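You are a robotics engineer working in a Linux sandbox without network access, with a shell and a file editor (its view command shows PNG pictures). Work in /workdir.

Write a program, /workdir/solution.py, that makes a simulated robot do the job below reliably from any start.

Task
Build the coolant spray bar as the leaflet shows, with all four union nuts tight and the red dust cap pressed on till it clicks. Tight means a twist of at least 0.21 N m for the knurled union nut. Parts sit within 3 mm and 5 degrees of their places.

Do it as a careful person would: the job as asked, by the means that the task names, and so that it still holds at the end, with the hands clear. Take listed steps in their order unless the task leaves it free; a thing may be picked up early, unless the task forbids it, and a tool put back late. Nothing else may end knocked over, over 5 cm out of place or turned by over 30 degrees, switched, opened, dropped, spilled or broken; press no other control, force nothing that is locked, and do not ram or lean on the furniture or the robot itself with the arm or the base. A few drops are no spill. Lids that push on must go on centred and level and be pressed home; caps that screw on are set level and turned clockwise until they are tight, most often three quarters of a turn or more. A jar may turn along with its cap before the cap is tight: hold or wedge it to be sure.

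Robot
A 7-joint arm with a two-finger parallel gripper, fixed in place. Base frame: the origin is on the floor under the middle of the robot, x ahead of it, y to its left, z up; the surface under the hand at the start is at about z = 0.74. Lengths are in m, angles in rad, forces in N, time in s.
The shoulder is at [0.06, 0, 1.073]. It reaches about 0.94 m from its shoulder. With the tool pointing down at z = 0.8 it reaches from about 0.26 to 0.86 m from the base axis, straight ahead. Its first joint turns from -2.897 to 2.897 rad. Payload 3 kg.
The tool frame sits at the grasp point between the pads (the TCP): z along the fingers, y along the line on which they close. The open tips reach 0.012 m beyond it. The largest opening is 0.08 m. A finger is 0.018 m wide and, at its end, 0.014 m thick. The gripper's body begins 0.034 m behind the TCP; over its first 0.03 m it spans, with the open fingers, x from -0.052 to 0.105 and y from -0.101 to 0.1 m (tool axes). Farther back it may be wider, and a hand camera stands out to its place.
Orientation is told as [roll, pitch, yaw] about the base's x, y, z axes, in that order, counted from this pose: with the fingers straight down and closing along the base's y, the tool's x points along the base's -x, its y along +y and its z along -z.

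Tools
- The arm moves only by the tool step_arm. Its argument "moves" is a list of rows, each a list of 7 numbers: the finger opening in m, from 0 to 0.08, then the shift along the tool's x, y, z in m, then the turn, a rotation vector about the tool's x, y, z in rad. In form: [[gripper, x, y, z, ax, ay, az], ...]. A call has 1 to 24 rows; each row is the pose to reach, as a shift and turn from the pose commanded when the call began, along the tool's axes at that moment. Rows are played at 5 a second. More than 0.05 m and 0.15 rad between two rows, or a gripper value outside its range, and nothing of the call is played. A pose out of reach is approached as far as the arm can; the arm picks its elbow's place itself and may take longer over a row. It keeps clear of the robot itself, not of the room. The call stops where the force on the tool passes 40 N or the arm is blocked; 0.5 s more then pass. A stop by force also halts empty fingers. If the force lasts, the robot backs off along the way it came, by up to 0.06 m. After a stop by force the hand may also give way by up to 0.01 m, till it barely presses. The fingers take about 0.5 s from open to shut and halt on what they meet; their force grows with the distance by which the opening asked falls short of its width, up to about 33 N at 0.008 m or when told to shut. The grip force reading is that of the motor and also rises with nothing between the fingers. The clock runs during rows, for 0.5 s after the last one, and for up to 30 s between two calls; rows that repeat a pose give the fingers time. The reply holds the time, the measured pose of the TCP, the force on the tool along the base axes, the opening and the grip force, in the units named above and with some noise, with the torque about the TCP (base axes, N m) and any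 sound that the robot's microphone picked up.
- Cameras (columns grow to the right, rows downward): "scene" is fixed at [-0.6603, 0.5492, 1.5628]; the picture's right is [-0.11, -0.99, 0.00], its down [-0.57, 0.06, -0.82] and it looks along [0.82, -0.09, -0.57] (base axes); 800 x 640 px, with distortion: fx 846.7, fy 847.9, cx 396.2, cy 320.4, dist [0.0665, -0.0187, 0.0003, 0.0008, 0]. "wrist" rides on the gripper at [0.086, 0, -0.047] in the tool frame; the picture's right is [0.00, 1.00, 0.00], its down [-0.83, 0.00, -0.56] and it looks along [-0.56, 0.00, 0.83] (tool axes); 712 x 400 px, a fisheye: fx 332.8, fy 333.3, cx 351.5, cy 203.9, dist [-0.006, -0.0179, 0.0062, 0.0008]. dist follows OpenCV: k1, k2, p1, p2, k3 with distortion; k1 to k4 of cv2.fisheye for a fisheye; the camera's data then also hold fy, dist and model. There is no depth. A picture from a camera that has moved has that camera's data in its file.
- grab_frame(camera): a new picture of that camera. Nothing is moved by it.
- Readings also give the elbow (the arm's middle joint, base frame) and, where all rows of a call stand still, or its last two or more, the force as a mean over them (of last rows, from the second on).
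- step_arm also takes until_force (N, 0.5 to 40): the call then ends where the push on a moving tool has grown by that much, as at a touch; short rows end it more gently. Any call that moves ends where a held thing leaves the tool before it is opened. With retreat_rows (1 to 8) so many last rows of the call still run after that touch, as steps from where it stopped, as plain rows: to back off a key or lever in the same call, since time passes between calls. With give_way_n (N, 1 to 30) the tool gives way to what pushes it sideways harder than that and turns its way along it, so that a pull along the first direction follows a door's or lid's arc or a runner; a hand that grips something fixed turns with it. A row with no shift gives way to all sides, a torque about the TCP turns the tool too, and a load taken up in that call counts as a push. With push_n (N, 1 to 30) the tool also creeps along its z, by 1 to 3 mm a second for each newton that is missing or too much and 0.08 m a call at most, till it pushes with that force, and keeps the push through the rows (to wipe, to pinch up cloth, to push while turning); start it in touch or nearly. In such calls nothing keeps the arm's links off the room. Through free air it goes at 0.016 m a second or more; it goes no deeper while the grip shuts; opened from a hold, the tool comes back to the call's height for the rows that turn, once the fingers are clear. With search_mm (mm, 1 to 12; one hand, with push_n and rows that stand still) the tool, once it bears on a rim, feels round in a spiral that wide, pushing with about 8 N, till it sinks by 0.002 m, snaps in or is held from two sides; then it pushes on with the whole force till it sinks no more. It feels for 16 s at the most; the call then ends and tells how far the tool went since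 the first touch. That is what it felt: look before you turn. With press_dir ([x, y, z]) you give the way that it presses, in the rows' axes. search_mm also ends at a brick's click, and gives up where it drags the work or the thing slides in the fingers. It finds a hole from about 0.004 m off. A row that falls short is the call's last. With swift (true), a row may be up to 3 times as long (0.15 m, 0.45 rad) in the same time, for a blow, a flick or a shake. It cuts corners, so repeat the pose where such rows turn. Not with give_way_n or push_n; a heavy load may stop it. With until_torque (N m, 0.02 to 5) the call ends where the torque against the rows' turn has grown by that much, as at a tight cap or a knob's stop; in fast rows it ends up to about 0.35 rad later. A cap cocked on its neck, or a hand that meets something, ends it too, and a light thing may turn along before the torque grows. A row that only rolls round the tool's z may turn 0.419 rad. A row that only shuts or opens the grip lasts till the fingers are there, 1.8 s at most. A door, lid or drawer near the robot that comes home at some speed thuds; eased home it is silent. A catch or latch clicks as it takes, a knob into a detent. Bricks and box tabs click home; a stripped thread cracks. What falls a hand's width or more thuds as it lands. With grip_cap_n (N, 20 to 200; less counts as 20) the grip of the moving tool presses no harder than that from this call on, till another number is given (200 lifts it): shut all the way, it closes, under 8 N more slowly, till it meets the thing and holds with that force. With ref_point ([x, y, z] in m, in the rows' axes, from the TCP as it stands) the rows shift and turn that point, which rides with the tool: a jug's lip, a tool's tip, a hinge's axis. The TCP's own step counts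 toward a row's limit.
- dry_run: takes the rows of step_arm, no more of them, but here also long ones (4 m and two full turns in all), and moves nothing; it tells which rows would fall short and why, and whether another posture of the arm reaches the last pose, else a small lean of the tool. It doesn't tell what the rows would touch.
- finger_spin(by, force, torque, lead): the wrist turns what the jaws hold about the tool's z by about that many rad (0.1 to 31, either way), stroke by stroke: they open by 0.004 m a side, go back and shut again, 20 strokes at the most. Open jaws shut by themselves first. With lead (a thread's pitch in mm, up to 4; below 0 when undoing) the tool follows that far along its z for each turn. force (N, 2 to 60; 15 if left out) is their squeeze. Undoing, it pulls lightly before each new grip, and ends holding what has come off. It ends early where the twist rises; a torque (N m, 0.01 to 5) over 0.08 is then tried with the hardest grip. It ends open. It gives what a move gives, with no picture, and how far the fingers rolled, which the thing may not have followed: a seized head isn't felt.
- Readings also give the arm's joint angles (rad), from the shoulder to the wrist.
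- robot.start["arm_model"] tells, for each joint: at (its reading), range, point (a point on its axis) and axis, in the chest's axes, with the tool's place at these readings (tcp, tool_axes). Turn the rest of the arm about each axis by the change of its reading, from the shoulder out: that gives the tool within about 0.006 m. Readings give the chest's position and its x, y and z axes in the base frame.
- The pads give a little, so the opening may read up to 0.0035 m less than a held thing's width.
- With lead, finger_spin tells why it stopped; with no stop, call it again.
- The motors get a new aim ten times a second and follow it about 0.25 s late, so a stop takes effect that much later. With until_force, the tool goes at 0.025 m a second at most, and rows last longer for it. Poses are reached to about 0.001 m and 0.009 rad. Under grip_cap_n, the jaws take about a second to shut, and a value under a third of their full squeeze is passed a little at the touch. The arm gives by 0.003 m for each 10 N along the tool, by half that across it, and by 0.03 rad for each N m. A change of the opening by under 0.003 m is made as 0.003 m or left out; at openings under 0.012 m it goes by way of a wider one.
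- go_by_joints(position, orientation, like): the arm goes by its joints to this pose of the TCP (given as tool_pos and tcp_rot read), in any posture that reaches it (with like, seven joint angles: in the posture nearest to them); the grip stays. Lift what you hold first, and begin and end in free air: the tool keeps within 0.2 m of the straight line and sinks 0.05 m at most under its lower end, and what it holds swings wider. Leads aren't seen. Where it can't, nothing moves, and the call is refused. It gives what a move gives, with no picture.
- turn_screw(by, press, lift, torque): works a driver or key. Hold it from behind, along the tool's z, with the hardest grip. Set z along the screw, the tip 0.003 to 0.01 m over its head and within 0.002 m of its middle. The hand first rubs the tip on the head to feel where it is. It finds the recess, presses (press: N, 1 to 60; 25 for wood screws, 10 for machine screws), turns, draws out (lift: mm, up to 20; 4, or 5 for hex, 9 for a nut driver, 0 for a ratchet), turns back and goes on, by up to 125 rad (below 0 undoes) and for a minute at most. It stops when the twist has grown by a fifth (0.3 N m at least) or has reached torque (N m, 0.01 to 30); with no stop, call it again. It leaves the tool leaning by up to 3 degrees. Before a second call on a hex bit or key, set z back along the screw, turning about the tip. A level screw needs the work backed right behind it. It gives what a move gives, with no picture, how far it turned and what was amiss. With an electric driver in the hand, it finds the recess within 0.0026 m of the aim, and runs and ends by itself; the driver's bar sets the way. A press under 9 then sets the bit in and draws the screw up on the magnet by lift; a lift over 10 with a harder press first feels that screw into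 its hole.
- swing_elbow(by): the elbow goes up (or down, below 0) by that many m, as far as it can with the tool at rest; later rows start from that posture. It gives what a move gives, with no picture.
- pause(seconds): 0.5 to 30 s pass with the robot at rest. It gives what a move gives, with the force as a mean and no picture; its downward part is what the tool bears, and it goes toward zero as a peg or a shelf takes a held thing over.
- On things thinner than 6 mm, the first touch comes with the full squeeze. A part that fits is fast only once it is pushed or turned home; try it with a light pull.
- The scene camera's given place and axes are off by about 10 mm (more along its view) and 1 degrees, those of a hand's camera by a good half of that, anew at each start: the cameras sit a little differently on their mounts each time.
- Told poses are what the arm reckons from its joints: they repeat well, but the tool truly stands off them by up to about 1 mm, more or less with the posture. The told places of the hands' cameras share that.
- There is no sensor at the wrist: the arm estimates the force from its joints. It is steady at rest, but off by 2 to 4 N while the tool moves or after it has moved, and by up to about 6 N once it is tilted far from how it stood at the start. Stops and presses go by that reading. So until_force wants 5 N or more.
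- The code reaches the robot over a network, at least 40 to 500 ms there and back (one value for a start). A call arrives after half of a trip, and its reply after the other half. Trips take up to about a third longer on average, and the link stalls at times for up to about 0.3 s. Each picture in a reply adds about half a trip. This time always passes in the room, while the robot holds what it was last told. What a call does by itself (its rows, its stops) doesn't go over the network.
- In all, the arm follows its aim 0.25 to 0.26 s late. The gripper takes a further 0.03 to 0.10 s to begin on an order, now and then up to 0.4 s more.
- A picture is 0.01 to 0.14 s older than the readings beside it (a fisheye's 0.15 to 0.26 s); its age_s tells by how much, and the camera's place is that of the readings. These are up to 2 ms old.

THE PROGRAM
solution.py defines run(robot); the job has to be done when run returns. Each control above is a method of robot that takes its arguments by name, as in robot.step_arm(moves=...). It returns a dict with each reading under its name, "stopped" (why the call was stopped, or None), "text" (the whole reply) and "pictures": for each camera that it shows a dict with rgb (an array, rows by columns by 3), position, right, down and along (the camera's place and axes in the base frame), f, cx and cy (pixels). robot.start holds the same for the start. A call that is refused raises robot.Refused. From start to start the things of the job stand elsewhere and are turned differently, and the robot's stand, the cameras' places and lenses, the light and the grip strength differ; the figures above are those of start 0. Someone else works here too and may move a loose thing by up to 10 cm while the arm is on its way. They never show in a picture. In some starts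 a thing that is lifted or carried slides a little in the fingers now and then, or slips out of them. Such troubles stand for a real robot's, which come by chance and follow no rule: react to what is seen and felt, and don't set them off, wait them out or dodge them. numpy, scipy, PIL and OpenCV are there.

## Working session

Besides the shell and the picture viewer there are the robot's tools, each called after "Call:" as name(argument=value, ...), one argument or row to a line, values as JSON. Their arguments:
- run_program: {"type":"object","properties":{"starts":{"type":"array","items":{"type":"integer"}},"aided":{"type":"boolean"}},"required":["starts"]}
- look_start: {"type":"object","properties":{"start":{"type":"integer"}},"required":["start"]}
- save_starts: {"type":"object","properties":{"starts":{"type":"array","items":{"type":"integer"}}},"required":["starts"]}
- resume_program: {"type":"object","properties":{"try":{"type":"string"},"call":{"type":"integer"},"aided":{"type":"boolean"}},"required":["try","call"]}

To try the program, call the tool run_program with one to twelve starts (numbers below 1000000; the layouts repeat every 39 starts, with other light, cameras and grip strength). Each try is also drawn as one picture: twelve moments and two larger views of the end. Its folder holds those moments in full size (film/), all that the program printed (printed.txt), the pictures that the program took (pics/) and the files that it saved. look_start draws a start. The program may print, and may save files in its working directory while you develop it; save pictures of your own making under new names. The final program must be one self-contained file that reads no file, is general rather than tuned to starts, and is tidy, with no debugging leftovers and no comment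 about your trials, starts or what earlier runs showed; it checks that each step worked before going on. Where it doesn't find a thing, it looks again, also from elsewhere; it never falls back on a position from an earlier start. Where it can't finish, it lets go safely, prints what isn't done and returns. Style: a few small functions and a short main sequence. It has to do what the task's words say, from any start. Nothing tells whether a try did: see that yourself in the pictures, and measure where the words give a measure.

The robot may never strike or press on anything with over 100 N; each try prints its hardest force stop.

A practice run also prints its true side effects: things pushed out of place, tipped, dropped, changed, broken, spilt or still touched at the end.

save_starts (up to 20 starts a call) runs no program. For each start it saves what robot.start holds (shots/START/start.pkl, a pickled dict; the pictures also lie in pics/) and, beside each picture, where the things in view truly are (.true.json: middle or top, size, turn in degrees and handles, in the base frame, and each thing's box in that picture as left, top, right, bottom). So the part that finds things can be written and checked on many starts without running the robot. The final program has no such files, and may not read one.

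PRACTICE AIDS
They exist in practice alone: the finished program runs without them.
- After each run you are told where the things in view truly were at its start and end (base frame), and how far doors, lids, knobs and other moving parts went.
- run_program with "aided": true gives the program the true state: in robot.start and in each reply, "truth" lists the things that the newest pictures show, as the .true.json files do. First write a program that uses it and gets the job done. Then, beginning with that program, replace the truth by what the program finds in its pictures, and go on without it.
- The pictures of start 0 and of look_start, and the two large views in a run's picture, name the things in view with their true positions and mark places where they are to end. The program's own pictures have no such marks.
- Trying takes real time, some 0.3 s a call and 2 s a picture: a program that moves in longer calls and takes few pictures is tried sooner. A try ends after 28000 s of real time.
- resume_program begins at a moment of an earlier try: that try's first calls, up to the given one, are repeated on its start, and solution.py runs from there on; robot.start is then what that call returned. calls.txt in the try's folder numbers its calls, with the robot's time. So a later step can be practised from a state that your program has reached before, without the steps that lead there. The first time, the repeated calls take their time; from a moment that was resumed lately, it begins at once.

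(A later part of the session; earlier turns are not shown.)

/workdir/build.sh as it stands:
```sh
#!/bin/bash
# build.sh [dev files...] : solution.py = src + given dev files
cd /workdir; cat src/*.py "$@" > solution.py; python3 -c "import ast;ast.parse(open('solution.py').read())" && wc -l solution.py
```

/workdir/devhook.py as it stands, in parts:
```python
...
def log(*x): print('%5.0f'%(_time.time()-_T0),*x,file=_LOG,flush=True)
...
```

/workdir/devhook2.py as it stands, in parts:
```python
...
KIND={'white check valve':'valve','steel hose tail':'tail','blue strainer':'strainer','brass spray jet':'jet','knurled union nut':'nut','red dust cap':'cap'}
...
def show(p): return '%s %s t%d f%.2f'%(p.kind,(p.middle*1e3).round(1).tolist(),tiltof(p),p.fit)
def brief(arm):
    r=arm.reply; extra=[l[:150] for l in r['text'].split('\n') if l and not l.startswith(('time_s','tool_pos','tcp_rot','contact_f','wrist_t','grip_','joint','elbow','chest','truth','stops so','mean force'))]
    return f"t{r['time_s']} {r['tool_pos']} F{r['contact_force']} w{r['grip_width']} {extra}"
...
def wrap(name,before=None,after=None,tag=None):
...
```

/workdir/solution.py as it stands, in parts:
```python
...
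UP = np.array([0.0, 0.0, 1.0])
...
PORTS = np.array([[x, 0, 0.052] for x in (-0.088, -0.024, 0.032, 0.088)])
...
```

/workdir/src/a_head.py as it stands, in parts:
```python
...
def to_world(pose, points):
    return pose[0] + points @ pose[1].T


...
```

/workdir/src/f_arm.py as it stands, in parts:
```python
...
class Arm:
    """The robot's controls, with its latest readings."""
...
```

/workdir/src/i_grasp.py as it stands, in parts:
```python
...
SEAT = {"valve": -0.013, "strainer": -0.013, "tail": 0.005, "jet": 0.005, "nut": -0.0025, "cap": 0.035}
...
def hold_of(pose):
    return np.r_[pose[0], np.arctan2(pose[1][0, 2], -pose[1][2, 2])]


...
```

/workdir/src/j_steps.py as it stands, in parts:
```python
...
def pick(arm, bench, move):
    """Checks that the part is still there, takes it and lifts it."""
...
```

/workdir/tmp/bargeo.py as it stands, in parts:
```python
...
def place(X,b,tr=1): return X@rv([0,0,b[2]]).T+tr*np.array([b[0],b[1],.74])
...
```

```bash
cd /workdir && cat src/j_steps.py src/k_main.py devhook.py devhook2.py tmp/x3.py dev.py tmp/t13.py
```

```text
# ---------------------------------------------------------------- handling a part

def above(arm, stance, opening):
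    """The stance lifted till the hand and its load are over all that may lie loose."""
    return raised(stance, max(0.02, -headroom(stance[None], opening, [arm.held.cloud] if arm.held else [])[0]))


def refit(view, part):
    """The resting part, moved a little to where the view shows it."""
    tilt, azimuth = np.arccos(np.clip(part.axis[2], -1, 1)), np.arctan2(part.axis[1], part.axis[0])

    def pose_of(x):
        return rest_pose(part.kind, part.floor - part.sunk, *x, tilt)

    place = align([view], part.outline, pose_of, [*part.middle[:2], azimuth], [MM, MM, 0.05], (6, 4, 3, 2))
    return weigh([view], Part(part.kind, pose_of(place), part.sunk))


def find_in_hand(view, held):
    """The held part, in the tool frame, as the view shows it; it may have slid or turned between the pads."""
    def pose_of(hold):
        return compose(view.tool, held_pose(hold))

    def fitted(start, spread):
        hold = align([view], held.outline, pose_of, start, [spread, 0.5 * MM, spread, 80 * spread], (4, 3, 2, 2))
        return weigh([view], Part(held.kind, pose_of(hold)))

    expected = hold_of(held.pose)
    best = fitted(expected, 0.5 * MM)
    shifts, rough = grid(np.arange(-9, 10), [0], np.arange(-9, 10)) * MM @ view.tool[1].T, []
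    for lean in np.radians(np.arange(-60, 61, 10)):
        start = hold_of(compose((0.003 * UP, about(1, lean)), (held.pose[0] - 0.003 * UP, held.pose[1])))
        merit, shift = best_shift([view], Part(held.kind, pose_of(start)), shifts)
        rough.append((merit, start + np.r_[shift @ view.tool[1], 0]))
    for _, start in sorted(rough, key=lambda entry: -entry[0])[:3]:
        other = fitted(start, 2 * MM)
        best = other if other.evidence > max(best.evidence, 0) * 1.15 + 4 else best
    if best.fit < 0.2:
        raise Trouble(f"the {held.kind} is not in the fingers as it should be")
    return Part(held.kind, relative(view.tool, best.pose), fit=best.fit)


def pick(arm, bench, move):
    """Checks that the part is still there, takes it and lifts it."""
    part, arm.opening = move.part, WIDE_OPEN
    travel(arm, bench, above(arm, move.pick, WIDE_OPEN))
    arm.lift_elbow()
    seen = refit(arm.look().without([other.cloud for other in bench.loose if other is not part]), part)
    bench.loose.remove(part)
    if seen.fit < GOOD_FIT or np.linalg.norm(seen.middle - part.middle) > 0.004:
        inspect(arm, bench, part.middle[:2])
        raise Trouble(f"the {part.kind} is not where it was")
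    stance = stance_of(*compose(seen.pose, relative(rest_like(part, seen), (move.pick[:3], attitude(move.pick[3:])))))
    stance[5] = move.pick[5] + (stance[5] - move.pick[5] + np.pi) % (2 * np.pi) - np.pi
    arm.grip(WIDTH[part.kind] + PLAY)
    top = raised(stance, arm.stance[2] - stance[2])
    arm.settle(top, 0.0006)
    arm.lower(stance[2] + 0.008, 9, 0.004)
    if arm.lower(stance[2], 7) < 0.002:
        arm.grip(0.0)
    if arm.opening or abs(arm.width - WIDTH[part.kind]) > 0.0025:
        arm.grip(WIDTH[part.kind] + PLAY)
        arm.shift(UP * (top[2] - arm.stance[2]))
        inspect(arm, bench, part.middle[:2])
        raise Trouble(f"the fingers missed the {part.kind}")
    arm.held = Part(part.kind, held_pose(hold_of(relative(arm.pose, seen.pose)) * [1, 0, 1, 1]))
    if arm.shift(0.02 * UP, 0.005):
        raise Trouble(f"the {part.kind} did not come up")


def rest_like(part, other):
    """The part's pose, spun about its axis to be most like the other's."""
    spin = other.pose[1].T @ part.pose[1]
    return part.pose[0], part.pose[1] @ about(2, -np.arctan2(spin[1, 0] - spin[0, 1], spin[0, 0] + spin[1, 1]))


def put_down(arm, bench, stance, floor):
    """Lowers the held part to the floor under the stance and lets go of it."""
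    top = above(arm, stance, arm.width)
    travel(arm, bench, top)
    with suppress(Trouble):
        arm.held = find_in_hand(arm.look(), arm.held)
    spot = to_world(arm.pose, arm.held.middle)[:2]
    height = arm.stance[2] - (headroom(arm.stance[None], arm.width, [arm.held.cloud])[0] + LOOSE_TOP - floor) + 0.0007
    arm.lower(height + 0.008, 9, 0.004)
    arm.lower(height, 6)
    let_go(arm, top[2] - height)
    inspect(arm, bench, spot)


def let_go(arm, lift):
    arm.grip(arm.width + PLAY)
    arm.held = None
    arm.shift(UP * lift, 0.008)
    arm.opening = WIDE_OPEN


def locate_port(view, bench, port):
    """Where the port's top is by this view; the arm's reckoning is a little off in every posture."""
    view = view.without([part.cloud for stack in bench.stacks for part in stack])

    def pose_of(x):
        return bench.bar[0] + x[:3], about(2, x[3]) @ bench.bar[1]

    pose = pose_of(align([view], bar_outline, pose_of, np.zeros(4), [0.3 * MM] * 3 + [0.002], (6, 4, 3, 2)))
    hits = edge_hits([view], bar_outline, pose)
    if hits.sum() < 0.2 * len(hits):
        raise BarMoved("the bar is not where it was")
    return to_world(pose, PORTS[port])


def locate_seated(view, part, top, spread=(0.4, 0.4, 0.05)):
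    """The part at its seat over that top of a port, as the view shows it."""
    def pose_of(foot):
        return foot, np.eye(3)

    foot = align([view], part.outline, pose_of, top + UP * SEAT[part.kind], np.multiply(spread, MM), (5, 3, 2, 2))
    return weigh([view], Part(part.kind, pose_of(foot), part.sunk))


def take_aim(arm, bench, port):
    """The stance that seats the held part, from a look at it and at the port."""
    view, kind = arm.look(), arm.held.kind
    arm.held = find_in_hand(view, arm.held)
    view = view.without([to_world(arm.pose, arm.held.cloud)])
    top = locate_port(view, bench, port)
    if kind in ("nut", "cap"):
        nozzle = locate_seated(view, bench.stacks[port][1], top)
        top[:2] += (nozzle.pose[0] - top)[:2] * (nozzle.fit > GOOD_FIT)
    stance = stances_for(top + UP * SEAT[kind], [arm.stance[5]], 0, hold_of(arm.held.pose))[0]
    stance[5] = arm.stance[5]
    if room_for(arm, bench, raised(stance, 0.002)[None], arm.width + PLAY, bench.stacks[port])[0][0] < 0:
        raise Trouble(f"the {kind} has slid too far in the fingers")
    return stance


def insert(arm, bench, move, port):
    """Brings the held part over the port and lowers it to its seat, feeling for the hole where it has to."""
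    kind = move.goal.kind
    depth = ENTRY["cap" if (kind, port) == ("nut", 0) else kind] - SEAT[kind]
    travel(arm, bench, raised(move.place, depth + 0.014))
    arm.lift_elbow()
    for _ in range(3):
        seat = take_aim(arm, bench, port)
        hover, before = raised(seat, depth + 0.007), arm.stance
        arm.settle(hover, 0.00035)
        if np.linalg.norm((hover - before) * [1, 1, 0, 0.03, 0.03, 0]) < 0.002:
            break
    if kind == "cap":
        arm.lower(seat[2] + depth - 0.005, 7)
        return let_go(arm, 0.03)
    left = arm.lower(seat[2] + 0.0005, 6)
    if left > 0.0018:
        arm.play(np.zeros((3, 3)), push_n=6, search_mm=3.5, press_dir=(-UP @ arm.pose[1]).tolist())
        left = arm.lower(seat[2] + 0.0005, 6)
    if left > 0.0018:
        raise Trouble(f"the {kind} does not go in")
    let_go(arm, 0.035)


def is_seated(arm, bench, kind, port):
    """Whether the part sits at the port: by a look from where the hand is, or else from other sides."""
    views, part = [], seated(bench, kind, port)
    part.sunk = STEM[kind]
    for _ in range(3):
        views.append(look_at(arm, bench, part.middle, 0.14, views) if views else arm.look())
        top = locate_port(views[-1], bench, port)
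        seen = locate_seated(views[-1], part, top, (0.4, 0.4, 1))
        if seen.fit > GOOD_FIT + 0.05 and np.linalg.norm(seen.pose[0] - top - UP * SEAT[kind]) < 0.002:
            return True
    return False


def spin_stance(arm, bench, top, height):
    """The easiest upright stance over the top of a port, with the fingertips that high above it."""
    stances = stances_for(top + UP * (height + FINGERTIP), np.radians(np.arange(0, 360, 15)), 0, np.zeros(4))
    return stances[strain(arm, bench, stances, "nut", []).argmin()]


def tighten(arm, bench, port):
    """Spins the nut down till the wrist feels the torque."""
    arm.opening = WIDTH["nut"] + PLAY + 0.002
    stance = spin_stance(arm, bench, to_world(bench.bar, PORTS[port]), SEAT["nut"] + 0.0125)
    travel(arm, bench, raised(stance, 0.035))
    arm.lift_elbow()
    stance[:2] = locate_port(arm.look(), bench, port)[:2]
    arm.settle(raised(stance, 0.035), 0.0005)
    if arm.lower(stance[2], 8, 0.003) > 0.002:
        raise Trouble("the fingers cannot get round the nut")
    for _ in range(4):
        arm.read(arm.robot.finger_spin(by=20, force=20, torque=NUT_TORQUE, lead=1.5))
        if "rose to the torque" in arm.reply["text"]:
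            return let_go(arm, 0.04)
    raise Trouble("the nut does not get tight")


def press_cap(arm, bench):
    """Presses on the cap with the closed fingertips till it clicks."""
    arm.opening = 0.0
    stance = spin_stance(arm, bench, to_world(bench.bar, PORTS[0]), SEAT["cap"] + SHAPES["cap"].height)
    travel(arm, bench, raised(stance, 0.03))
    stance[:2] = locate_port(arm.look(), bench, 0)[:2]
    arm.settle(raised(stance, 0.03), 0.0005)
    arm.lower(stance[2] - 0.002, 6)
    for push in (8, 12, 16, 20, 25, 30, 35):
        arm.play(np.zeros((10, 3)), push_n=push)
        if "click" in arm.reply["text"]:
            return arm.shift(UP * 0.04)
    arm.shift(UP * 0.04)
    raise Trouble("the cap does not click")

# ---------------------------------------------------------------- the job

NUT_TORQUE = 0.3
STEPS = ([("valve", 0)] + [("strainer", port) for port in (1, 2, 3)] + [("tail", 0)]
         + [("jet", port) for port in (1, 2, 3)] + [("nut", port) for port in range(4)] + [("cap", 0)])


def steps_left(bench):
    return [(kind, port) for kind, port in STEPS if kind not in [part.kind for part in bench.stacks[port]]]


def advance(arm, bench):
    """Does the next step of the leaflet, or a move that it needs first."""
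    steps = steps_left(bench)
    kind, port = steps[0]
    take_stock(arm, bench, [kind for kind, _ in steps])
    move = next(filter(None, moves_towards(arm, bench, kind, port)), None)
    if not move:
        bench.loose = [part for part in bench.loose if part.kind != kind]
        raise Trouble(f"there is no {kind} that can be taken")
    pick(arm, bench, move)
    if not move.goal.sunk:
        return put_down(arm, bench, move.place, move.goal.floor)
    insert(arm, bench, move, port)
    if kind != "cap" and not is_seated(arm, bench, kind, port):
        raise Trouble(f"the {kind} is not seated")
    bench.stacks[port].append(seated(bench, kind, port))
    if kind == "nut":
        tighten(arm, bench, port)
    if kind == "cap":
        press_cap(arm, bench)


def recover(arm, bench):
    """Backs off upwards and lays down whatever is in the fingers."""
    arm.shift(UP * max(0.88 - arm.stance[2], 0.01), 0.008)
    if arm.held and arm.width > 0.005:
        floor, x, y = next(free_spots(bench, arm.stance[:2]))
        stances = stances_for([x, y, floor + 0.02], np.radians(np.arange(0, 360, 15)), 0, np.zeros(4))
        put_down(arm, bench, stances[strain(arm, bench, stances, arm.held.kind, []).argmin()], floor)
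    arm.held, arm.opening = None, WIDE_OPEN


def run(robot):
    arm, bench = Arm(robot), Bench()
    survey(arm, bench)
    for _ in range(30):
        if not steps_left(bench):
            break
        try:
            advance(arm, bench)
        except Trouble as trouble:
            print(trouble)
            recover(arm, bench)

# ===== dev hook =====
import json as _json, time as _time
np.set_printoptions(precision=4,suppress=True,linewidth=200)
_LOG=open('log.txt','w'); _VJ=open('views.jsonl','w'); TAG=['']; _T0=_time.time()
def log(*x): print('%5.0f'%(_time.time()-_T0),*x,file=_LOG,flush=True)
_look=Arm.look
def _look2(self):
    self.read(self.robot.pause(seconds=0.5))
    r=self.robot.grab_frame(camera="wrist"); self.truth=r.get('truth')
    _VJ.write(_json.dumps(dict(tag=TAG[0],p=self.pose[0].tolist(),R=self.pose[1].tolist(),w=self.width,mount=list(self.mount),truth=r.get('truth')))+'\n'); _VJ.flush()
    return View(r["pictures"]["wrist"], self.pose, self.width, self.mount)
Arm.look=_look2
_follow=Arm.follow
def _follow2(self,stances,**kw):
    _follow(self,stances,**kw)
    q,room=self.kinematics.solve(stances[-1:]); e=(self.pose[0]-stances[-1,:3])*1e3
    if abs(q[0]-self.joints).max()>.9 or abs(e).max()>3: log('  posture',len(stances),stances[-1].round(2),'err',e.round(1),'q',self.joints.round(2),'plan',q[0].round(2))
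Arm.follow=_follow2
_le=Arm.lift_elbow
def _le2(self):
    q=self.joints.copy(); p=self.pose[0].copy(); t=self.reply['time_s']; _le(self)
    if (q!=self.joints).any(): log('  elbow',q.round(2),self.joints.round(2),((self.pose[0]-p)*1e3).round(1),round(self.reply['time_s']-t,1))
Arm.lift_elbow=_le2
import pickle, traceback
KIND={'white check valve':'valve','steel hose tail':'tail','blue strainer':'strainer','brass spray jet':'jet','knurled union nut':'nut','red dust cap':'cap'}
def tiltof(p): return round(float(np.degrees(np.arccos(np.clip(p.axis[2],-1,1)))))
def show(p): return '%s %s t%d f%.2f'%(p.kind,(p.middle*1e3).round(1).tolist(),tiltof(p),p.fit)
def brief(arm):
    r=arm.reply; extra=[l[:150] for l in r['text'].split('\n') if l and not l.startswith(('time_s','tool_pos','tcp_rot','contact_f','wrist_t','grip_','joint','elbow','chest','truth','stops so','mean force'))]
    return f"t{r['time_s']} {r['tool_pos']} F{r['contact_force']} w{r['grip_width']} {extra}"
def dump(bench,name='bench.pkl'):
    d=dict(bench.__dict__); d['loose']=[p.__dict__ for p in bench.loose]; d['stacks']=[[p.__dict__ for p in s] for s in bench.stacks]
    pickle.dump(d,open(name,'wb'))
def wrap(name,before=None,after=None,tag=None):
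    f=globals()[name]
    def g(*a,**k):
        old=TAG[0]
        if tag: TAG[0]=tag(*a) if callable(tag) else tag
        if before: before(*a)
        try: r=f(*a,**k)
        except Exception as e:
            if not getattr(e,'_l',0): e._l=1; log('  !',name,repr(e)[:200])
            raise
        finally: TAG[0]=old
        if after: after(r,*a)
        return r
    globals()[name]=g
wrap('find_bar',tag='first'); wrap('survey',tag='pan'); wrap('search_bench',tag='mid',before=lambda *a:log('search'),after=lambda r,arm,b,*a:dump(b))
wrap('study_bar',tag='cal',after=lambda r,arm,b,v:log('bar',place_of(b.bar),(arm.mount*1e3).round(1)))
wrap('inspect',tag=lambda arm,b,c:'i %.4f %.4f'%tuple(c),after=lambda r,arm,b,c:log('inspect',c,[show(p) for p in b.loose if np.linalg.norm(p.middle[:2]-c)<.055]))
_travel=travel
def travel(arm,bench,goal):
    try: _travel(arm,bench,goal)
    except Trouble: log('  ! travel',arm.stance.round(4).tolist(),goal.round(4).tolist(),arm.opening); dump(bench,'fail.pkl'); raise
def compare(arm,bench,T):
    used=set()
    for t in T:
        if t['name'] not in KIND: continue
        c=[p for p in bench.loose if p.kind==KIND[t['name']] and np.linalg.norm(p.middle-t['centre'])<.003 and abs(tiltof(p)-t['tilt'])<8]
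        if c: used.add(id(c[0]))
        else: print('MISS',KIND[t['name']],t['centre'],t['tilt'])
    for p in bench.loose:
        if id(p) not in used: print('EXTRA',show(p))
def run(robot):
    arm,bench=Arm(robot),Bench()
    try:
        survey(arm,bench); take_stock(arm,bench,[k for k,_ in STEPS])
        compare(arm,bench,robot.start['truth']); print('minfit',round(min(p.fit for p in bench.loose),2))
    except Exception as e: log(traceback.format_exc()); print(repr(e))
import json,pickle,glob,os,sys,time
import numpy as np, cv2
np.set_printoptions(precision=4,suppress=True,linewidth=200)
for _f in sorted(glob.glob('/workdir/src/[a-y]_*.py')): exec(compile(open(_f).read(),_f,'exec'))
def loadpic(f):
    d=json.load(open(f[:-4]+'.json')); d['rgb']=cv2.imread(f)[...,::-1].copy(); return d
def toolof(p):
    R=Rotation.from_matrix(np.array([p['right'],p['down'],p['along']]).T@CAMERA[1].T).as_matrix(); return np.array(p['position'])-R@CAMERA[0],R
def loadview(f,mount=np.zeros(6),opening=.08):
    p=loadpic(f); return View(p,toolof(p),opening,mount)
def loadrun(d,mount=None,tags=None):
    """views logged by devhook"""
    L=[json.loads(l) for l in open(d+'/views.jsonl')]; F=sorted(glob.glob(d+'/pics/*_wrist.png'),key=lambda f:int(os.path.basename(f).split('_')[0]))[1:]
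    if mount is None: mount=np.array(L[-1]['mount'])
    out=[]
    for l,f in zip(L,F):
        if tags and l['tag'] not in tags: continue
        v=View(loadpic(f),(np.array(l['p']),np.array(l['R'])),l['w'],mount); v.tag=l['tag']; v.file=f; v.truth=l.get('truth'); out.append(v)
    return out
def draw(v,items,k=1,box=None):
    im=np.clip(v.image,0,255).astype(np.uint8); o=np.zeros(2)
    if box is not None:
        x,y,h=map(int,box); im=cv2.getRectSubPix(im,(2*h+1,2*h+1),(x,y)); o=np.array([x-h,y-h])
    im=cv2.resize(im,None,fx=k,fy=k,interpolation=cv2.INTER_CUBIC)
    for outline,pose,*col in items:
        P=outline(to_local(pose,v.pose[0]))[0]
        for q in v.project(to_world(pose,P)):
            if abs(q).max()<2000: cv2.circle(im,tuple(np.int32(((q-o+.5)*k-.5)*16)),12,col[0] if col else (255,0,255),-1,16,4)
    return im
def tile(ims,cols,out='/workdir/tmp/c.png'):
    h=max(i.shape[0] for i in ims); w=max(i.shape[1] for i in ims)
    ims=[cv2.copyMakeBorder(i,0,h-i.shape[0],0,w-i.shape[1],0) for i in ims]
    while len(ims)%cols: ims.append(np.zeros_like(ims[0]))
    cv2.imwrite(out,np.vstack([np.hstack(ims[i:i+cols]) for i in range(0,len(ims),cols)])[...,::-1])
def label(im,t): cv2.putText(im,t,(3,14),0,.45,(255,255,0),1); return im
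KIND={'white check valve':'valve','steel hose tail':'tail','blue strainer':'strainer','brass spray jet':'jet','knurled union nut':'nut','red dust cap':'cap'}
def truepart(t):
    k=KIND[t['name']]; tilt=np.radians(t['tilt']); az=np.radians(t['yaw']+90); c=t['centre']
    if t['tilt']==0: floor=t['foot_top_z'][0]
    else: floor=BENCH if c[2]<.76 else BENCH+.018
    sunk=STEM[k] if t['tilt']==0 and .742<floor<.757 else 0
    if sunk: floor=BENCH+.018-sunk
    return Part(k,rest_pose(k,floor,c[0],c[1],az,tilt),sunk),(floor,c[0],c[1],az,tilt)
def instances(runs):
    out=[]
    for d in runs:
        V=loadrun(d); s=int(d.split('start')[1])%39
        P=[t for t in json.load(open(f'/workdir/shots/{s}/pics/000_scene.true.json'))['things'] if t['size'][0]<.05]; P.sort(key=lambda t:-bearing_of(np.array(t['centre'])))
        for i,t in enumerate(P):
            W=[v for v in V if v.tag=='p%d'%i]
            if len(W)==2 and any(u['name']==t['name'] and np.linalg.norm(np.subtract(u['centre'],t['centre']))<.003 for u in W[1].truth): out.append((t,W,d))
    return out
def loadbench(d):
    V=loadrun(d); b=Bench(); P=[v for v in V if v.tag=='pan']; C=[v for v in V if v.tag=='cal']
    s=int(d.split('start')[1])%39; B=json.load(open(f'/workdir/shots/{s}/pics/000_scene.true.json'))['things'][0]
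    b.bar,m,q=calibrate(C,[[*B['centre'][:2],np.radians(B['yaw'])]],np.zeros(6))
    for v in V: v.set_mount(m)
    b.boards=[flat_pose(*f[0]) for f in find_boards(P)]; b.leaflet=flat_pose(*find_leaflet(P)[0]); b.top=find_bench_top(P)
    return b,V
def unpickle(d):
    D=pickle.load(open(d+'/bench.pkl','rb')); b=Bench(); b.__dict__.update(D); b.clutter=b.clutter if isinstance(b.clutter,np.ndarray) else Bench().clutter; b.loose=[Part(**p) for p in D['loose']]; b.stacks=[[Part(**p) for p in s] for s in D['stacks']]; return b
class FakeArm:
    def __init__(self,s=0):
        st=pickle.load(open(f'/workdir/shots/{s}/start.pkl','rb')); self.kinematics=Kinematics(st); self.opening=.08; self.stance=np.array([.45,.3,1,0,0,.6])
def spotof(v): return np.array([float(x) for x in v.tag.split()[1:]])
import sys; sys.path.insert(0,'/workdir')
from dev import *
D=[f'runs/014_start{s}' for s in (1,2,3,4,7,10,12)]+sorted(glob.glob('runs/015_*'))
if len(sys.argv)>1: D=sys.argv[1:]
arm=FakeArm()
for d in D:
    b=unpickle(d); t0=time.time(); out=[]
    for kind,port in STEPS:
        for _ in range(5):
            m=next(filter(None,moves_towards(arm,b,kind,port)),None)
            if not m: out.append('%s%d FAIL'%(kind,port)); break
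            p=m.part; tilt=np.degrees(np.arccos(np.clip(p.axis[2],-1,1))); b.loose.remove(p)
            if abs(m.pick[4])+abs(m.place[4])>.3 or not m.goal.sunk: out.append('%s t%.0f %s%.0f/%.0f'%(p.kind,tilt,'' if m.goal.sunk else 'D%.2f '%np.linalg.norm(p.middle-m.goal.middle),np.degrees(m.pick[4]),np.degrees(m.place[4])))
            if m.goal.sunk: b.stacks[port].append(m.goal); break
            g=m.goal; b.loose.append(Part(g.kind,rest_pose(g.kind,g.floor,*g.middle[:2],np.arctan2(g.axis[1],g.axis[0]),0 if g.axis[2]>.9 else np.radians(LYING[g.kind])),fit=.5))
    print(d[-2:],'%.0fs'%(time.time()-t0),'; '.join(out),flush=True)
```

View /workdir/start0/pics/000_scene.png

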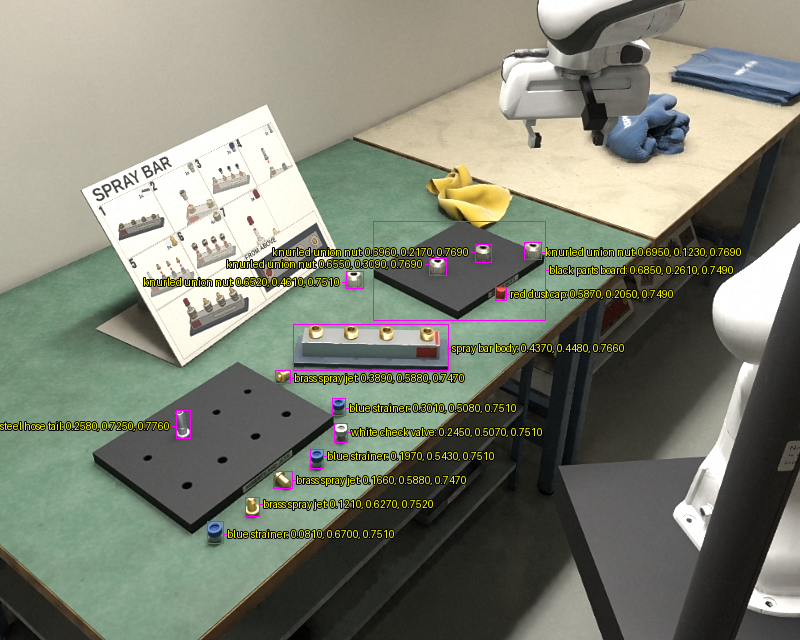

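```bash
cd /workdir && cat > devhook3.py <<'EOF'
def _tr(arm,kind,near):
    T=[t for t in (getattr(arm,'truth',None) or []) if KIND.get(t['name'])==kind]
    if not T: return ''
    t=min(T,key=lambda t:np.linalg.norm(np.subtract(t['centre'],near))); return ' TRUE %s t%s'%((np.array(t['centre'])*1e3).round(1).tolist(),t['tilt'])
_ARM=[None]
def mm(x): return (np.array(x)*1e3).round(1).tolist()
wrap('pick',tag='pick',before=lambda arm,b,m:log('PICK',show(m.part),'->',show(m.goal),'hold',mm(m.hold[:3]),round(np.degrees(m.hold[3])),'pitch',np.degrees([m.pick[4],m.place[4]]).round(),'t',arm.reply['time_s']),after=lambda r,arm,*a:log('  picked',mm(arm.held.pose[0]),brief(arm)))
wrap('refit',after=lambda r,v,p:log('  refit',show(r),_tr(_ARM[0],r.kind,r.middle)))
wrap('find_in_hand',after=lambda r,v,h:log('  inhand',mm(r.pose[0]),np.degrees(hold_of(r.pose)[3]).round(1),'f%.2f'%r.fit,mm(to_world(v.tool,r.middle)),_tr(_ARM[0],r.kind,to_world(v.tool,r.middle))))
wrap('locate_port',after=lambda r,v,b,p:log('  port',mm(r),'d',mm(r-to_world(b.bar,PORTS[p]))))
wrap('locate_seated',after=lambda r,v,p,top,*a:log('  seated',r.kind,mm(r.pose[0]-top-UP*SEAT[r.kind]),'f%.2f'%r.fit,_tr(_ARM[0],r.kind,r.middle)))
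wrap('take_aim',tag='aim',after=lambda r,arm,*a:log('  aim',mm(r[:3]),np.degrees(r[3:]).round(1)))
for _n in ('insert','is_seated','tighten','press_cap','put_down','recover'): wrap(_n,tag=_n,before=lambda arm,*a,n=_n:log(n.upper(),arm.reply['time_s']),after=lambda r,arm,*a,n=_n:log('  done',n,r))
_lower=Arm.lower
def _lower2(self,h,f,*a):
    r=_lower(self,h,f,*a); log('  lower %.4f left %.1f'%(h,r*1e3),brief(self)); return r
Arm.lower=_lower2
_read=Arm.read
def _read2(self,reply):
    r=_read(self,reply); _ARM[0]=self; t=reply.get('text','')
    if any(k in t for k in ('click','thud','rolled','crack','felt','sank','slid','left the')) or (r and 'touch' not in r and 'grown' not in r): log('  >',brief(self))
    return r
Arm.read=_read2
_run=run
def run(robot):
    try: _run(robot)
    except Exception as e: log(traceback.format_exc()); print('CRASH',repr(e))
    log('end',_ARM[0].reply['time_s'])
EOF
cat > mk.sh <<'EOF'
#!/bin/bash
cd /workdir; ./build.sh devhook.py devhook2.py devhook3.py "$@"
EOF
chmod +x mk.sh; ./mk.sh
```

```text
1469 solution.py
```

Call:
run_program(
  starts=[6,27,0],
  aided=true,
)

```text
start 6: the program ran to its end; ended at 3777 s after 2653 calls; force stops 0; side effects: none; picture: runs/016_start6/film.png
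truly, at the start (base frame, m): spray bar body middle [0.714, -0.052, 0.766], turned -132.0 degrees; white check valve middle [0.539, 0.101, 0.751], turned 87.0 degrees; steel hose tail middle [0.695, 0.28, 0.776], turned 85.0 degrees; blue strainer middle [0.549, 0.249, 0.751], turned 0.0 degrees; brass spray jet middle [0.626, 0.109, 0.752], turned -69.0 degrees; blue strainer middle [0.533, 0.174, 0.751], turned -87.0 degrees; brass spray jet middle [0.695, 0.16, 0.767], turned -129.0 degrees; blue strainer middle [0.615, 0.28, 0.756], turned -112.0 degrees; brass spray jet middle [0.522, 0.319, 0.752], turned 54.0 degrees; knurled union nut middle [0.565, -0.274, 0.769], turned 14.0 degrees; knurled union nut middle [0.573, -0.358, 0.769], turned 19.0 degrees; knurled union nut middle [0.671, -0.216, 0.769], turned -114.0 degrees; knurled union nut middle [0.629, -0.323, 0.769], turned 161.0 degrees; red dust cap middle [0.669, -0.473, 0.749], turned -179.0 degrees; black parts board middle [0.66, 0.25, 0.749], turned -90.0 degrees; black parts board middle [0.66, -0.32, 0.749], turned -90.0 degrees
truly, at the end (base frame, m): spray bar body middle [0.714, -0.052, 0.766], turned -132.0 degrees; white check valve middle [0.773, 0.013, 0.79], turned 90.0 degrees; steel hose tail middle [0.764, 0.014, 0.821], turned 85.0 degrees; blue strainer middle [0.73, -0.034, 0.79], turned -1.0 degrees; brass spray jet middle [0.626, 0.109, 0.752], turned -69.0 degrees; blue strainer middle [0.693, -0.076, 0.79], turned -102.0 degrees; brass spray jet middle [0.695, 0.16, 0.767], turned -129.0 degrees; blue strainer middle [0.655, -0.118, 0.79], turned -113.0 degrees; brass spray jet middle [0.522, 0.319, 0.752], turned 54.0 degrees; knurled union nut middle [0.565, -0.274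, 0.769], turned 14.0 degrees; knurled union nut middle [0.573, -0.358, 0.769], turned 19.0 degrees; knurled union nut middle [0.671, -0.216, 0.769], turned -114.0 degrees; knurled union nut middle [0.629, -0.323, 0.769], turned 161.0 degrees; red dust cap middle [0.669, -0.473, 0.749], turned -179.0 degrees; black parts board middle [0.66, 0.25, 0.749], turned -90.0 degrees
the tail is not seated
there is no tail that can be taken
there is no tail that can be taken
there is no tail that can be taken
there is no tail that can be taken
there is no tail that can be taken
there is no tail that can be taken
there is no tail that can be taken
there is no tail that can be taken
there is no tail that can be taken
there is no tail that can be taken
there is no tail that can be taken
there is no tail that can be taken
there is no tail that can be taken
there is no tail that can be taken
there is no tail that can be taken
there is no tail that can be taken
there is no tail that can be taken
there is no tail that can be taken
there is no tail that can be taken
there is no tail that can be taken
there is no tail that can be taken
there is no tail that can be taken
there is no tail that can be taken
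there is no tail that can be taken
there is no tail that can be taken

start 27: the program ran to its end; ended at 3941 s after 2931 calls; force stops 0; side effects: none; picture: runs/016_start27/film.png
truly, at the start (base frame, m): spray bar body middle [0.479, 0.362, 0.766], turned -169.0 degrees; white check valve middle [0.347, 0.419, 0.751], turned -58.0 degrees; steel hose tail middle [0.218, 0.486, 0.761], turned -177.0 degrees; blue strainer middle [0.417, 0.5, 0.751], turned -155.0 degrees; brass spray jet middle [0.24, 0.427, 0.752], turned -75.0 degrees; blue strainer middle [0.194, 0.605, 0.756], turned 88.0 degrees; brass spray jet middle [0.378, 0.534, 0.767], turned -84.0 degrees; blue strainer middle [0.28, 0.52, 0.756], turned -10.0 degrees; brass spray jet middle [0.298, 0.375, 0.752], turned 43.0 degrees; knurled union nut middle [0.597, 0.108, 0.769], turned 23.0 degrees; knurled union nut middle [0.717, 0.148, 0.769], turned 152.0 degrees; knurled union nut middle [0.719, 0.323, 0.751], turned -95.0 degrees; knurled union nut middle [0.689, 0.012, 0.769], turned 16.0 degrees; red dust cap middle [0.787, 0.076, 0.767], turned 165.0 degrees; black parts board middle [0.687, 0.117, 0.749], turned -42.0 degrees
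truly, at the end (base frame, m): spray bar body middle [0.479, 0.362, 0.766], turned -169.0 degrees; white check valve middle [0.565, 0.379, 0.79], turned -133.0 degrees; steel hose tail middle [0.218, 0.486, 0.761], turned -177.0 degrees; blue strainer middle [0.417, 0.5, 0.751], turned -155.0 degrees; brass spray jet middle [0.24, 0.427, 0.752], turned -75.0 degrees; blue strainer middle [0.194, 0.605, 0.756], turned 88.0 degrees; brass spray jet middle [0.378, 0.534, 0.767], turned -84.0 degrees; blue strainer middle [0.28, 0.52, 0.756], turned -10.0 degrees; brass spray jet middle [0.298, 0.375, 0.752], turned 43.0 degrees; knurled union nut middle [0.597, 0.108, 0.769], turned 23.0 degrees; knurled union nut middle [0.717, 0.148, 0.769], turned 152.0 degrees; knurled union nut middle [0.719, 0.323, 0.751], turned -95.0 degrees; knurled union nut middle [0.689, 0.012, 0.769], turned 16.0 degrees; red dust cap middle [0.787, 0.076, 0.767], turned 165.0 degrees; black parts board middle [0.687, 0.117, 0.749], turned -42.0 degrees
the valve is not seated
there is no valve that can be taken
there is no valve that can be taken
there is no valve that can be taken
there is no valve that can be taken
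there is no valve that can be taken
there is no valve that can be taken
there is no valve that can be taken
there is no valve that can be taken
there is no valve that can be taken
there is no valve that can be taken
there is no valve that can be taken
there is no valve that can be taken
there is no valve that can be taken
there is no valve that can be taken
there is no valve that can be taken
there is no valve that can be taken
there is no valve that can be taken
there is no valve that can be taken
there is no valve that can be taken
there is no valve that can be taken
there is no valve that can be taken
there is no valve that can be taken
there is no valve that can be taken
there is no valve that can be taken
there is no valve that can be taken
there is no valve that can be taken
there is no valve that can be taken
there is no valve that can be taken
there is no valve that can be taken

start 0: the program ran to its end; ended at 3774 s after 2902 calls; force stops 0; side effects: none; picture: runs/016_start0/film.png
truly, at the start (base frame, m): spray bar body middle [0.437, 0.448, 0.766], turned 83.0 degrees; white check valve middle [0.245, 0.507, 0.751], turned -48.0 degrees; steel hose tail middle [0.258, 0.725, 0.776], turned 130.0 degrees; blue strainer middle [0.197, 0.543, 0.751], turned 112.0 degrees; brass spray jet middle [0.389, 0.588, 0.747], turned -150.0 degrees; blue strainer middle [0.081, 0.67, 0.751], turned -108.0 degrees; brass spray jet middle [0.121, 0.627, 0.752], turned 176.0 degrees; blue strainer middle [0.301, 0.508, 0.751], turned -49.0 degrees; brass spray jet middle [0.166, 0.588, 0.747], turned -37.0 degrees; knurled union nut middle [0.655, 0.309, 0.769], turned -52.0 degrees; knurled union nut middle [0.696, 0.217, 0.769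], turned -175.0 degrees; knurled union nut middle [0.652, 0.461, 0.751], turned 127.0 degrees; knurled union nut middle [0.695, 0.123, 0.769], turned -27.0 degrees; red dust cap middle [0.587, 0.205, 0.749], turned -157.0 degrees; black parts board middle [0.685, 0.261, 0.749], turned -49.0 degrees
truly, at the end (base frame, m): spray bar body middle [0.437, 0.448, 0.766], turned 83.0 degrees; white check valve middle [0.425, 0.361, 0.79], turned -63.0 degrees; steel hose tail middle [0.258, 0.725, 0.776], turned 130.0 degrees; blue strainer middle [0.197, 0.543, 0.751], turned 112.0 degrees; brass spray jet middle [0.389, 0.588, 0.747], turned -150.0 degrees; blue strainer middle [0.081, 0.67, 0.751], turned -108.0 degrees; brass spray jet middle [0.121, 0.627, 0.752], turned 176.0 degrees; blue strainer middle [0.301, 0.508, 0.751], turned -49.0 degrees; brass spray jet middle [0.166, 0.588, 0.747], turned -37.0 degrees; knurled union nut middle [0.655, 0.309, 0.769], turned -52.0 degrees; knurled union nut middle [0.696, 0.217, 0.769], turned -175.0 degrees; knurled union nut middle [0.652, 0.461, 0.751], turned 127.0 degrees; knurled union nut middle [0.695, 0.123, 0.769], turned -27.0 degrees; red dust cap middle [0.587, 0.205, 0.749], turned -157.0 degrees; black parts board middle [0.685, 0.261, 0.749], turned -49.0 degrees; duster middle [0.958, 0.203, 0.757], its own corners [[1.052, 0.199, 0.741], [1.024, 0.278, 0.749], [0.862, 0.171, 0.741], [0.98, 0.094, 0.741]], 27% lying open
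the valve is not seated
there is no valve that can be taken
there is no valve that can be taken
there is no valve that can be taken
there is no valve that can be taken
there is no valve that can be taken
there is no valve that can be taken
there is no valve that can be taken
there is no valve that can be taken
there is no valve that can be taken
there is no valve that can be taken
there is no valve that can be taken
there is no valve that can be taken
there is no valve that can be taken
there is no valve that can be taken
there is no valve that can be taken
there is no valve that can be taken
there is no valve that can be taken
there is no valve that can be taken
there is no valve that can be taken
there is no valve that can be taken
there is no valve that can be taken
there is no valve that can be taken
there is no valve that can be taken
there is no valve that can be taken
there is no valve that can be taken
there is no valve that can be taken
there is no valve that can be taken
there is no valve that can be taken
there is no valve that can be taken
```

```bash
cd /workdir; grep -v "^ *[0-9]* inspect\|posture\|elbow" runs/016_start6/log.txt | head -110 | cut -c1-260
```

```text
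  116 bar [ 0.7141 -0.0516 -2.3028] [-2.2 -0.2  3.3 -5.8 10.6  6.2]
  118 search
  384 PICK valve [538.3, 102.0, 751.0] t0 f0.60 -> valve [772.9, 13.9, 789.7] t0 f0.00 hold [0.0, 0.0, 26.0] 0 pitch [0. 0.] t 311.3
  392   refit valve [537.7, 101.9, 751.0] t0 f0.66  TRUE [539.0, 101.0, 751.0] t0
  398   lower 0.7740 left 0.3 t324.1 [0.5385, 0.1026, 0.7743] F[-1.6, 1.4, -0.3] w0.0251 []
  399   lower 0.7660 left -0.4 t325.7 [0.5381, 0.1022, 0.7656] F[-0.9, -0.4, 0.9] w0.0251 []
  404   picked [0.5, -0.0, 25.7] t328.4 [0.538, 0.1026, 0.7853] F[-0.2, 0.3, -1.6] w0.017 []
  404 INSERT 328.4
  415   inhand [0.3, 0.2, 25.7] -1.4 f0.56 [772.5, 13.2, 817.9]  TRUE [773.0, 12.0, 818.0] t0
  415   port [772.3, 14.0, 791.7] d [-0.6, 0.1, 0.0]
  415   aim [772.1, 13.8, 804.4] [-0.  -1.4 14.7]
  429   > t340.2 [0.7723, 0.0136, 0.8154] F[-2.7, 2.0, -0.2] w0.017 ["stopped in row 8: the force on the tool changed by as much as was asked; the commanded pose now lies on the row's line, as far along as the tool got"]
  429   lower 0.8049 left 10.5 t340.2 [0.7723, 0.0136, 0.8154] F[-2.7, 2.0, -0.2] w0.017 ["stopped in row 8: the force on the tool changed by as much as was asked; the commanded pose now lies on the row's line, as far along as the tool got"]
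  440   > t345.6 [0.773, 0.0139, 0.8044] F[-2.2, -1.4, 0.2] w0.017 ['the tool went since the first touch: [0.0005, 0.0002, -0.0002]', 'stopped in row 3: it sank and bears again, or is held from two sides; the commanded pose is now the measured one']
  440   lower 0.8049 left -0.5 t345.6 [0.773, 0.0139, 0.8044] F[-2.2, -1.4, 0.2] w0.017 ['the tool went since the first touch: [0.0005, 0.0002, -0.0002]', 'stopped in row 3: it sank and bears again, or is held from two sides; the commanded pose is now the meas
  443   done insert None
  443 IS_SEATED 348.5
  446   port [772.6, 14.0, 791.2] d [-0.3, 0.1, -0.5]
  446   seated valve [0.3, 0.0, 0.4] f0.00  TRUE [773.0, 13.0, 790.0] t0
  458   port [772.7, 13.9, 791.5] d [-0.2, 0.0, -0.2]
  458   seated valve [0.2, 0.0, -0.1] f0.59  TRUE [773.0, 13.0, 790.0] t0
  458   done is_seated True
  458 PICK strainer [548.3, 249.8, 751.0] t0 f0.68 -> strainer [730.1, -33.7, 789.7] t0 f0.00 hold [4.9, 0.0, 26.7] -4 pitch [-4. -4.] t 359.6
  465   refit strainer [548.9, 249.8, 751.0] t0 f0.46  TRUE [549.0, 249.0, 751.0] t0
  471   lower 0.7750 left 0.1 t373.7 [0.5463, 0.2508, 0.7751] F[-0.3, 1.8, -0.9] w0.0248 []
  474   lower 0.7670 left 0.7 t375.4 [0.5463, 0.2502, 0.7677] F[0.3, 0.9, -0.7] w0.0248 []
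  478   picked [4.3, 0.0, 27.1] t378.1 [0.5457, 0.2503, 0.7877] F[-1.4, -0.8, 0.0] w0.017 []
  478 INSERT 378.1
  488   inhand [4.0, 0.0, 27.1] -5.1 f0.55 [729.0, -34.4, 814.4]  TRUE [729.0, -35.0, 815.0] t0
  488   port [730.2, -33.9, 791.8] d [0.1, -0.1, 0.1]
  488   aim [728.6, -33.8, 806.1] [  0.   -5.1 179.9]
  502   lower 0.8066 left 0.2 t392.6 [0.7285, -0.0337, 0.8068] F[-0.2, 1.1, 1.8] w0.017 []
  506   done insert None
  506 IS_SEATED 395.3
  509   port [730.1, -33.8, 791.6] d [-0.0, -0.1, -0.1]
  509   seated strainer [0.1, 0.2, -0.5] f0.57  TRUE [730.0, -34.0, 790.0] t0
  509   done is_seated True
  509 PICK strainer [532.5, 174.5, 751.0] t0 f0.63 -> strainer [692.7, -75.4, 789.7] t0 f0.00 hold [0.0, 0.0, 26.0] 0 pitch [ 0. -0.] t 396.4
  515   refit strainer [533.0, 174.4, 751.0] t0 f0.52  TRUE [533.0, 174.0, 751.0] t0
  519   lower 0.7740 left 0.0 t407.4 [0.5331, 0.1744, 0.774] F[-1.5, 1.9, -2.2] w0.0251 []
  521   lower 0.7660 left 0.4 t409.1 [0.5329, 0.1745, 0.7664] F[-2.0, 0.0, -1.0] w0.0251 []
  524   picked [0.2, 0.0, 26.3] t411.7 [0.5327, 0.1742, 0.7863] F[-1.2, 0.8, -1.5] w0.017 []
  524 INSERT 411.7
  533   inhand [0.1, -0.2, 26.6] -1.6 f0.47 [692.7, -74.5, 817.4]  TRUE [693.0, -76.0, 818.0] t0
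  533   port [692.9, -75.3, 791.8] d [0.2, 0.1, 0.1]
  533   aim [693.4, -75.6, 805.4] [  0.   -1.6 164.8]
  546   lower 0.8059 left -0.1 t426.0 [0.6936, -0.0758, 0.8058] F[-0.4, 0.3, -0.8] w0.017 []
  548   done insert None
  548 IS_SEATED 428.9
  551   port [692.7, -75.5, 791.8] d [0.0, -0.1, 0.1]
  551   seated strainer [0.3, -0.0, -0.1] f0.57  TRUE [693.0, -76.0, 790.0] t0
  551   done is_seated True
  551 PICK strainer [614.3, 280.8, 756.0] t0 f0.65 -> strainer [655.3, -117.0, 789.7] t0 f0.00 hold [0.0, 0.0, 26.0] 0 pitch [ 0. -0.] t 430.0
  558   refit strainer [614.5, 280.9, 756.0] t0 f0.57  TRUE [615.0, 280.0, 756.0] t0
  564   lower 0.7790 left -0.1 t441.6 [0.6144, 0.2809, 0.7789] F[-3.5, 0.8, -0.2] w0.0251 []
  565   lower 0.7710 left -0.6 t443.0 [0.6147, 0.2812, 0.7704] F[0.8, 1.9, -0.6] w0.0251 []
  570   picked [-0.1, 0.0, 25.5] t445.7 [0.6146, 0.2805, 0.7907] F[-1.4, 0.5, -2.3] w0.017 []
  570 INSERT 445.7
  582   inhand [-0.3, -0.2, 25.7] -0.9 f0.48 [654.9, -116.9, 815.6]  TRUE [655.0, -118.0, 816.0] t0
  582   port [655.3, -117.0, 791.7] d [0.0, -0.0, -0.0]
  582   aim [656.0, -117.4, 804.4] [  0.   -0.9 164.8]
  595   > t460.1 [0.656, -0.1179, 0.8158] F[-0.9, 1.2, 0.0] w0.017 ["stopped in row 6: the force on the tool changed by as much as was asked; the commanded pose now lies on the row's line, as far along as the tool got"]
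  595   lower 0.8049 left 10.9 t460.1 [0.656, -0.1179, 0.8158] F[-0.9, 1.2, 0.0] w0.017 ["stopped in row 6: the force on the tool changed by as much as was asked; the commanded pose now lies on the row's line, as far along as the tool got"]
  603   > t463.4 [0.6557, -0.1171, 0.8044] F[-0.8, -1.7, 1.3] w0.017 ['the tool went since the first touch: [-0.0004, 0.0006, -0.0112]', 'stopped in row 3: it sank and bears again, or is held from two sides; the commanded pose is now the measured one']
  603   lower 0.8049 left -0.5 t463.4 [0.6557, -0.1171, 0.8044] F[-0.8, -1.7, 1.3] w0.017 ['the tool went since the first touch: [-0.0004, 0.0006, -0.0112]', 'stopped in row 3: it sank and bears again, or is held from two sides; the commanded pose is now the m
  607   done insert None
  607 IS_SEATED 466.3
  609   port [655.1, -116.9, 791.6] d [-0.1, 0.1, -0.1]
  609   seated strainer [-0.2, 0.2, -0.1] f0.56  TRUE [655.0, -118.0, 790.0] t0
  609   done is_seated True
  609 PICK tail [694.3, 281.0, 775.5] t0 f0.66 -> tail [772.9, 13.9, 818.2] t0 f0.00 hold [0.0, 0.0, 27.0] 0 pitch [0. 0.] t 467.4
  615   refit tail [694.4, 280.9, 775.5] t0 f0.63  TRUE [695.0, 280.0, 776.0] t0
  618   lower 0.7890 left -0.5 t477.5 [0.6949, 0.2808, 0.7885] F[-1.7, 1.0, -0.1] w0.0189 []
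  619   lower 0.7810 left 0.6 t478.9 [0.6951, 0.2808, 0.7816] F[-0.1, 1.0, -0.5] w0.0189 []
  623   picked [-0.6, 0.0, 27.7] t481.6 [0.6949, 0.2807, 0.801] F[-2.3, -0.1, -2.6] w0.0112 []
  623 INSERT 481.6
  632   inhand [-0.6, 0.0, 27.6] -2.9 f0.31 [771.1, 14.2, 836.4]  TRUE [772.0, 13.0, 837.0] t0
  632   port [773.2, 14.0, 792.1] d [0.3, 0.1, 0.4]
  632   aim [775.1, 13.5, 824.6] [  0.   -2.9 164.8]
  645   inhand [-0.5, 0.1, 27.8] -4.9 f0.28 [772.4, 14.2, 828.9]  TRUE [774.0, 13.0, 830.0] t3
  645   port [773.2, 13.8, 792.0] d [0.3, -0.1, 0.3]
  645   aim [776.0, 13.1, 824.6] [  0.   -4.9 164.4]
  659   lower 0.8251 left -0.1 t501.5 [0.7764, 0.0131, 0.825] F[0.5, 1.7, -0.4] w0.0112 []
  664   done insert None
  664 IS_SEATED 504.4
  666   port [773.0, 13.9, 792.0] d [0.1, 0.0, 0.4]
  666   seated tail [-0.3, -0.3, 1.1] f0.24  TRUE [764.0, 14.0, 821.0] t23
  674   port [772.8, 13.8, 791.4] d [-0.1, -0.1, -0.2]
  674   seated tail [-0.2, -0.2, -0.9] f0.21  TRUE [764.0, 14.0, 821.0] t23
  685   port [772.9, 14.0, 791.6] d [-0.0, 0.1, -0.1]
  685   seated tail [-0.2, 0.1, -0.7] f0.18  TRUE [764.0, 14.0, 821.0] t23
  685   done is_seated False
  685 RECOVER 521.1
  687   done recover None
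  687 search
  744 search
  796 search
  847 RECOVER 652.6
  849   done recover None
  849 search
  896 search
  940 search
  984 RECOVER 778.2
  985   done recover None
  985 search
 1025 search
 1064 search
 1101 RECOVER 905.5
 1102   done recover None
 1102 search
```

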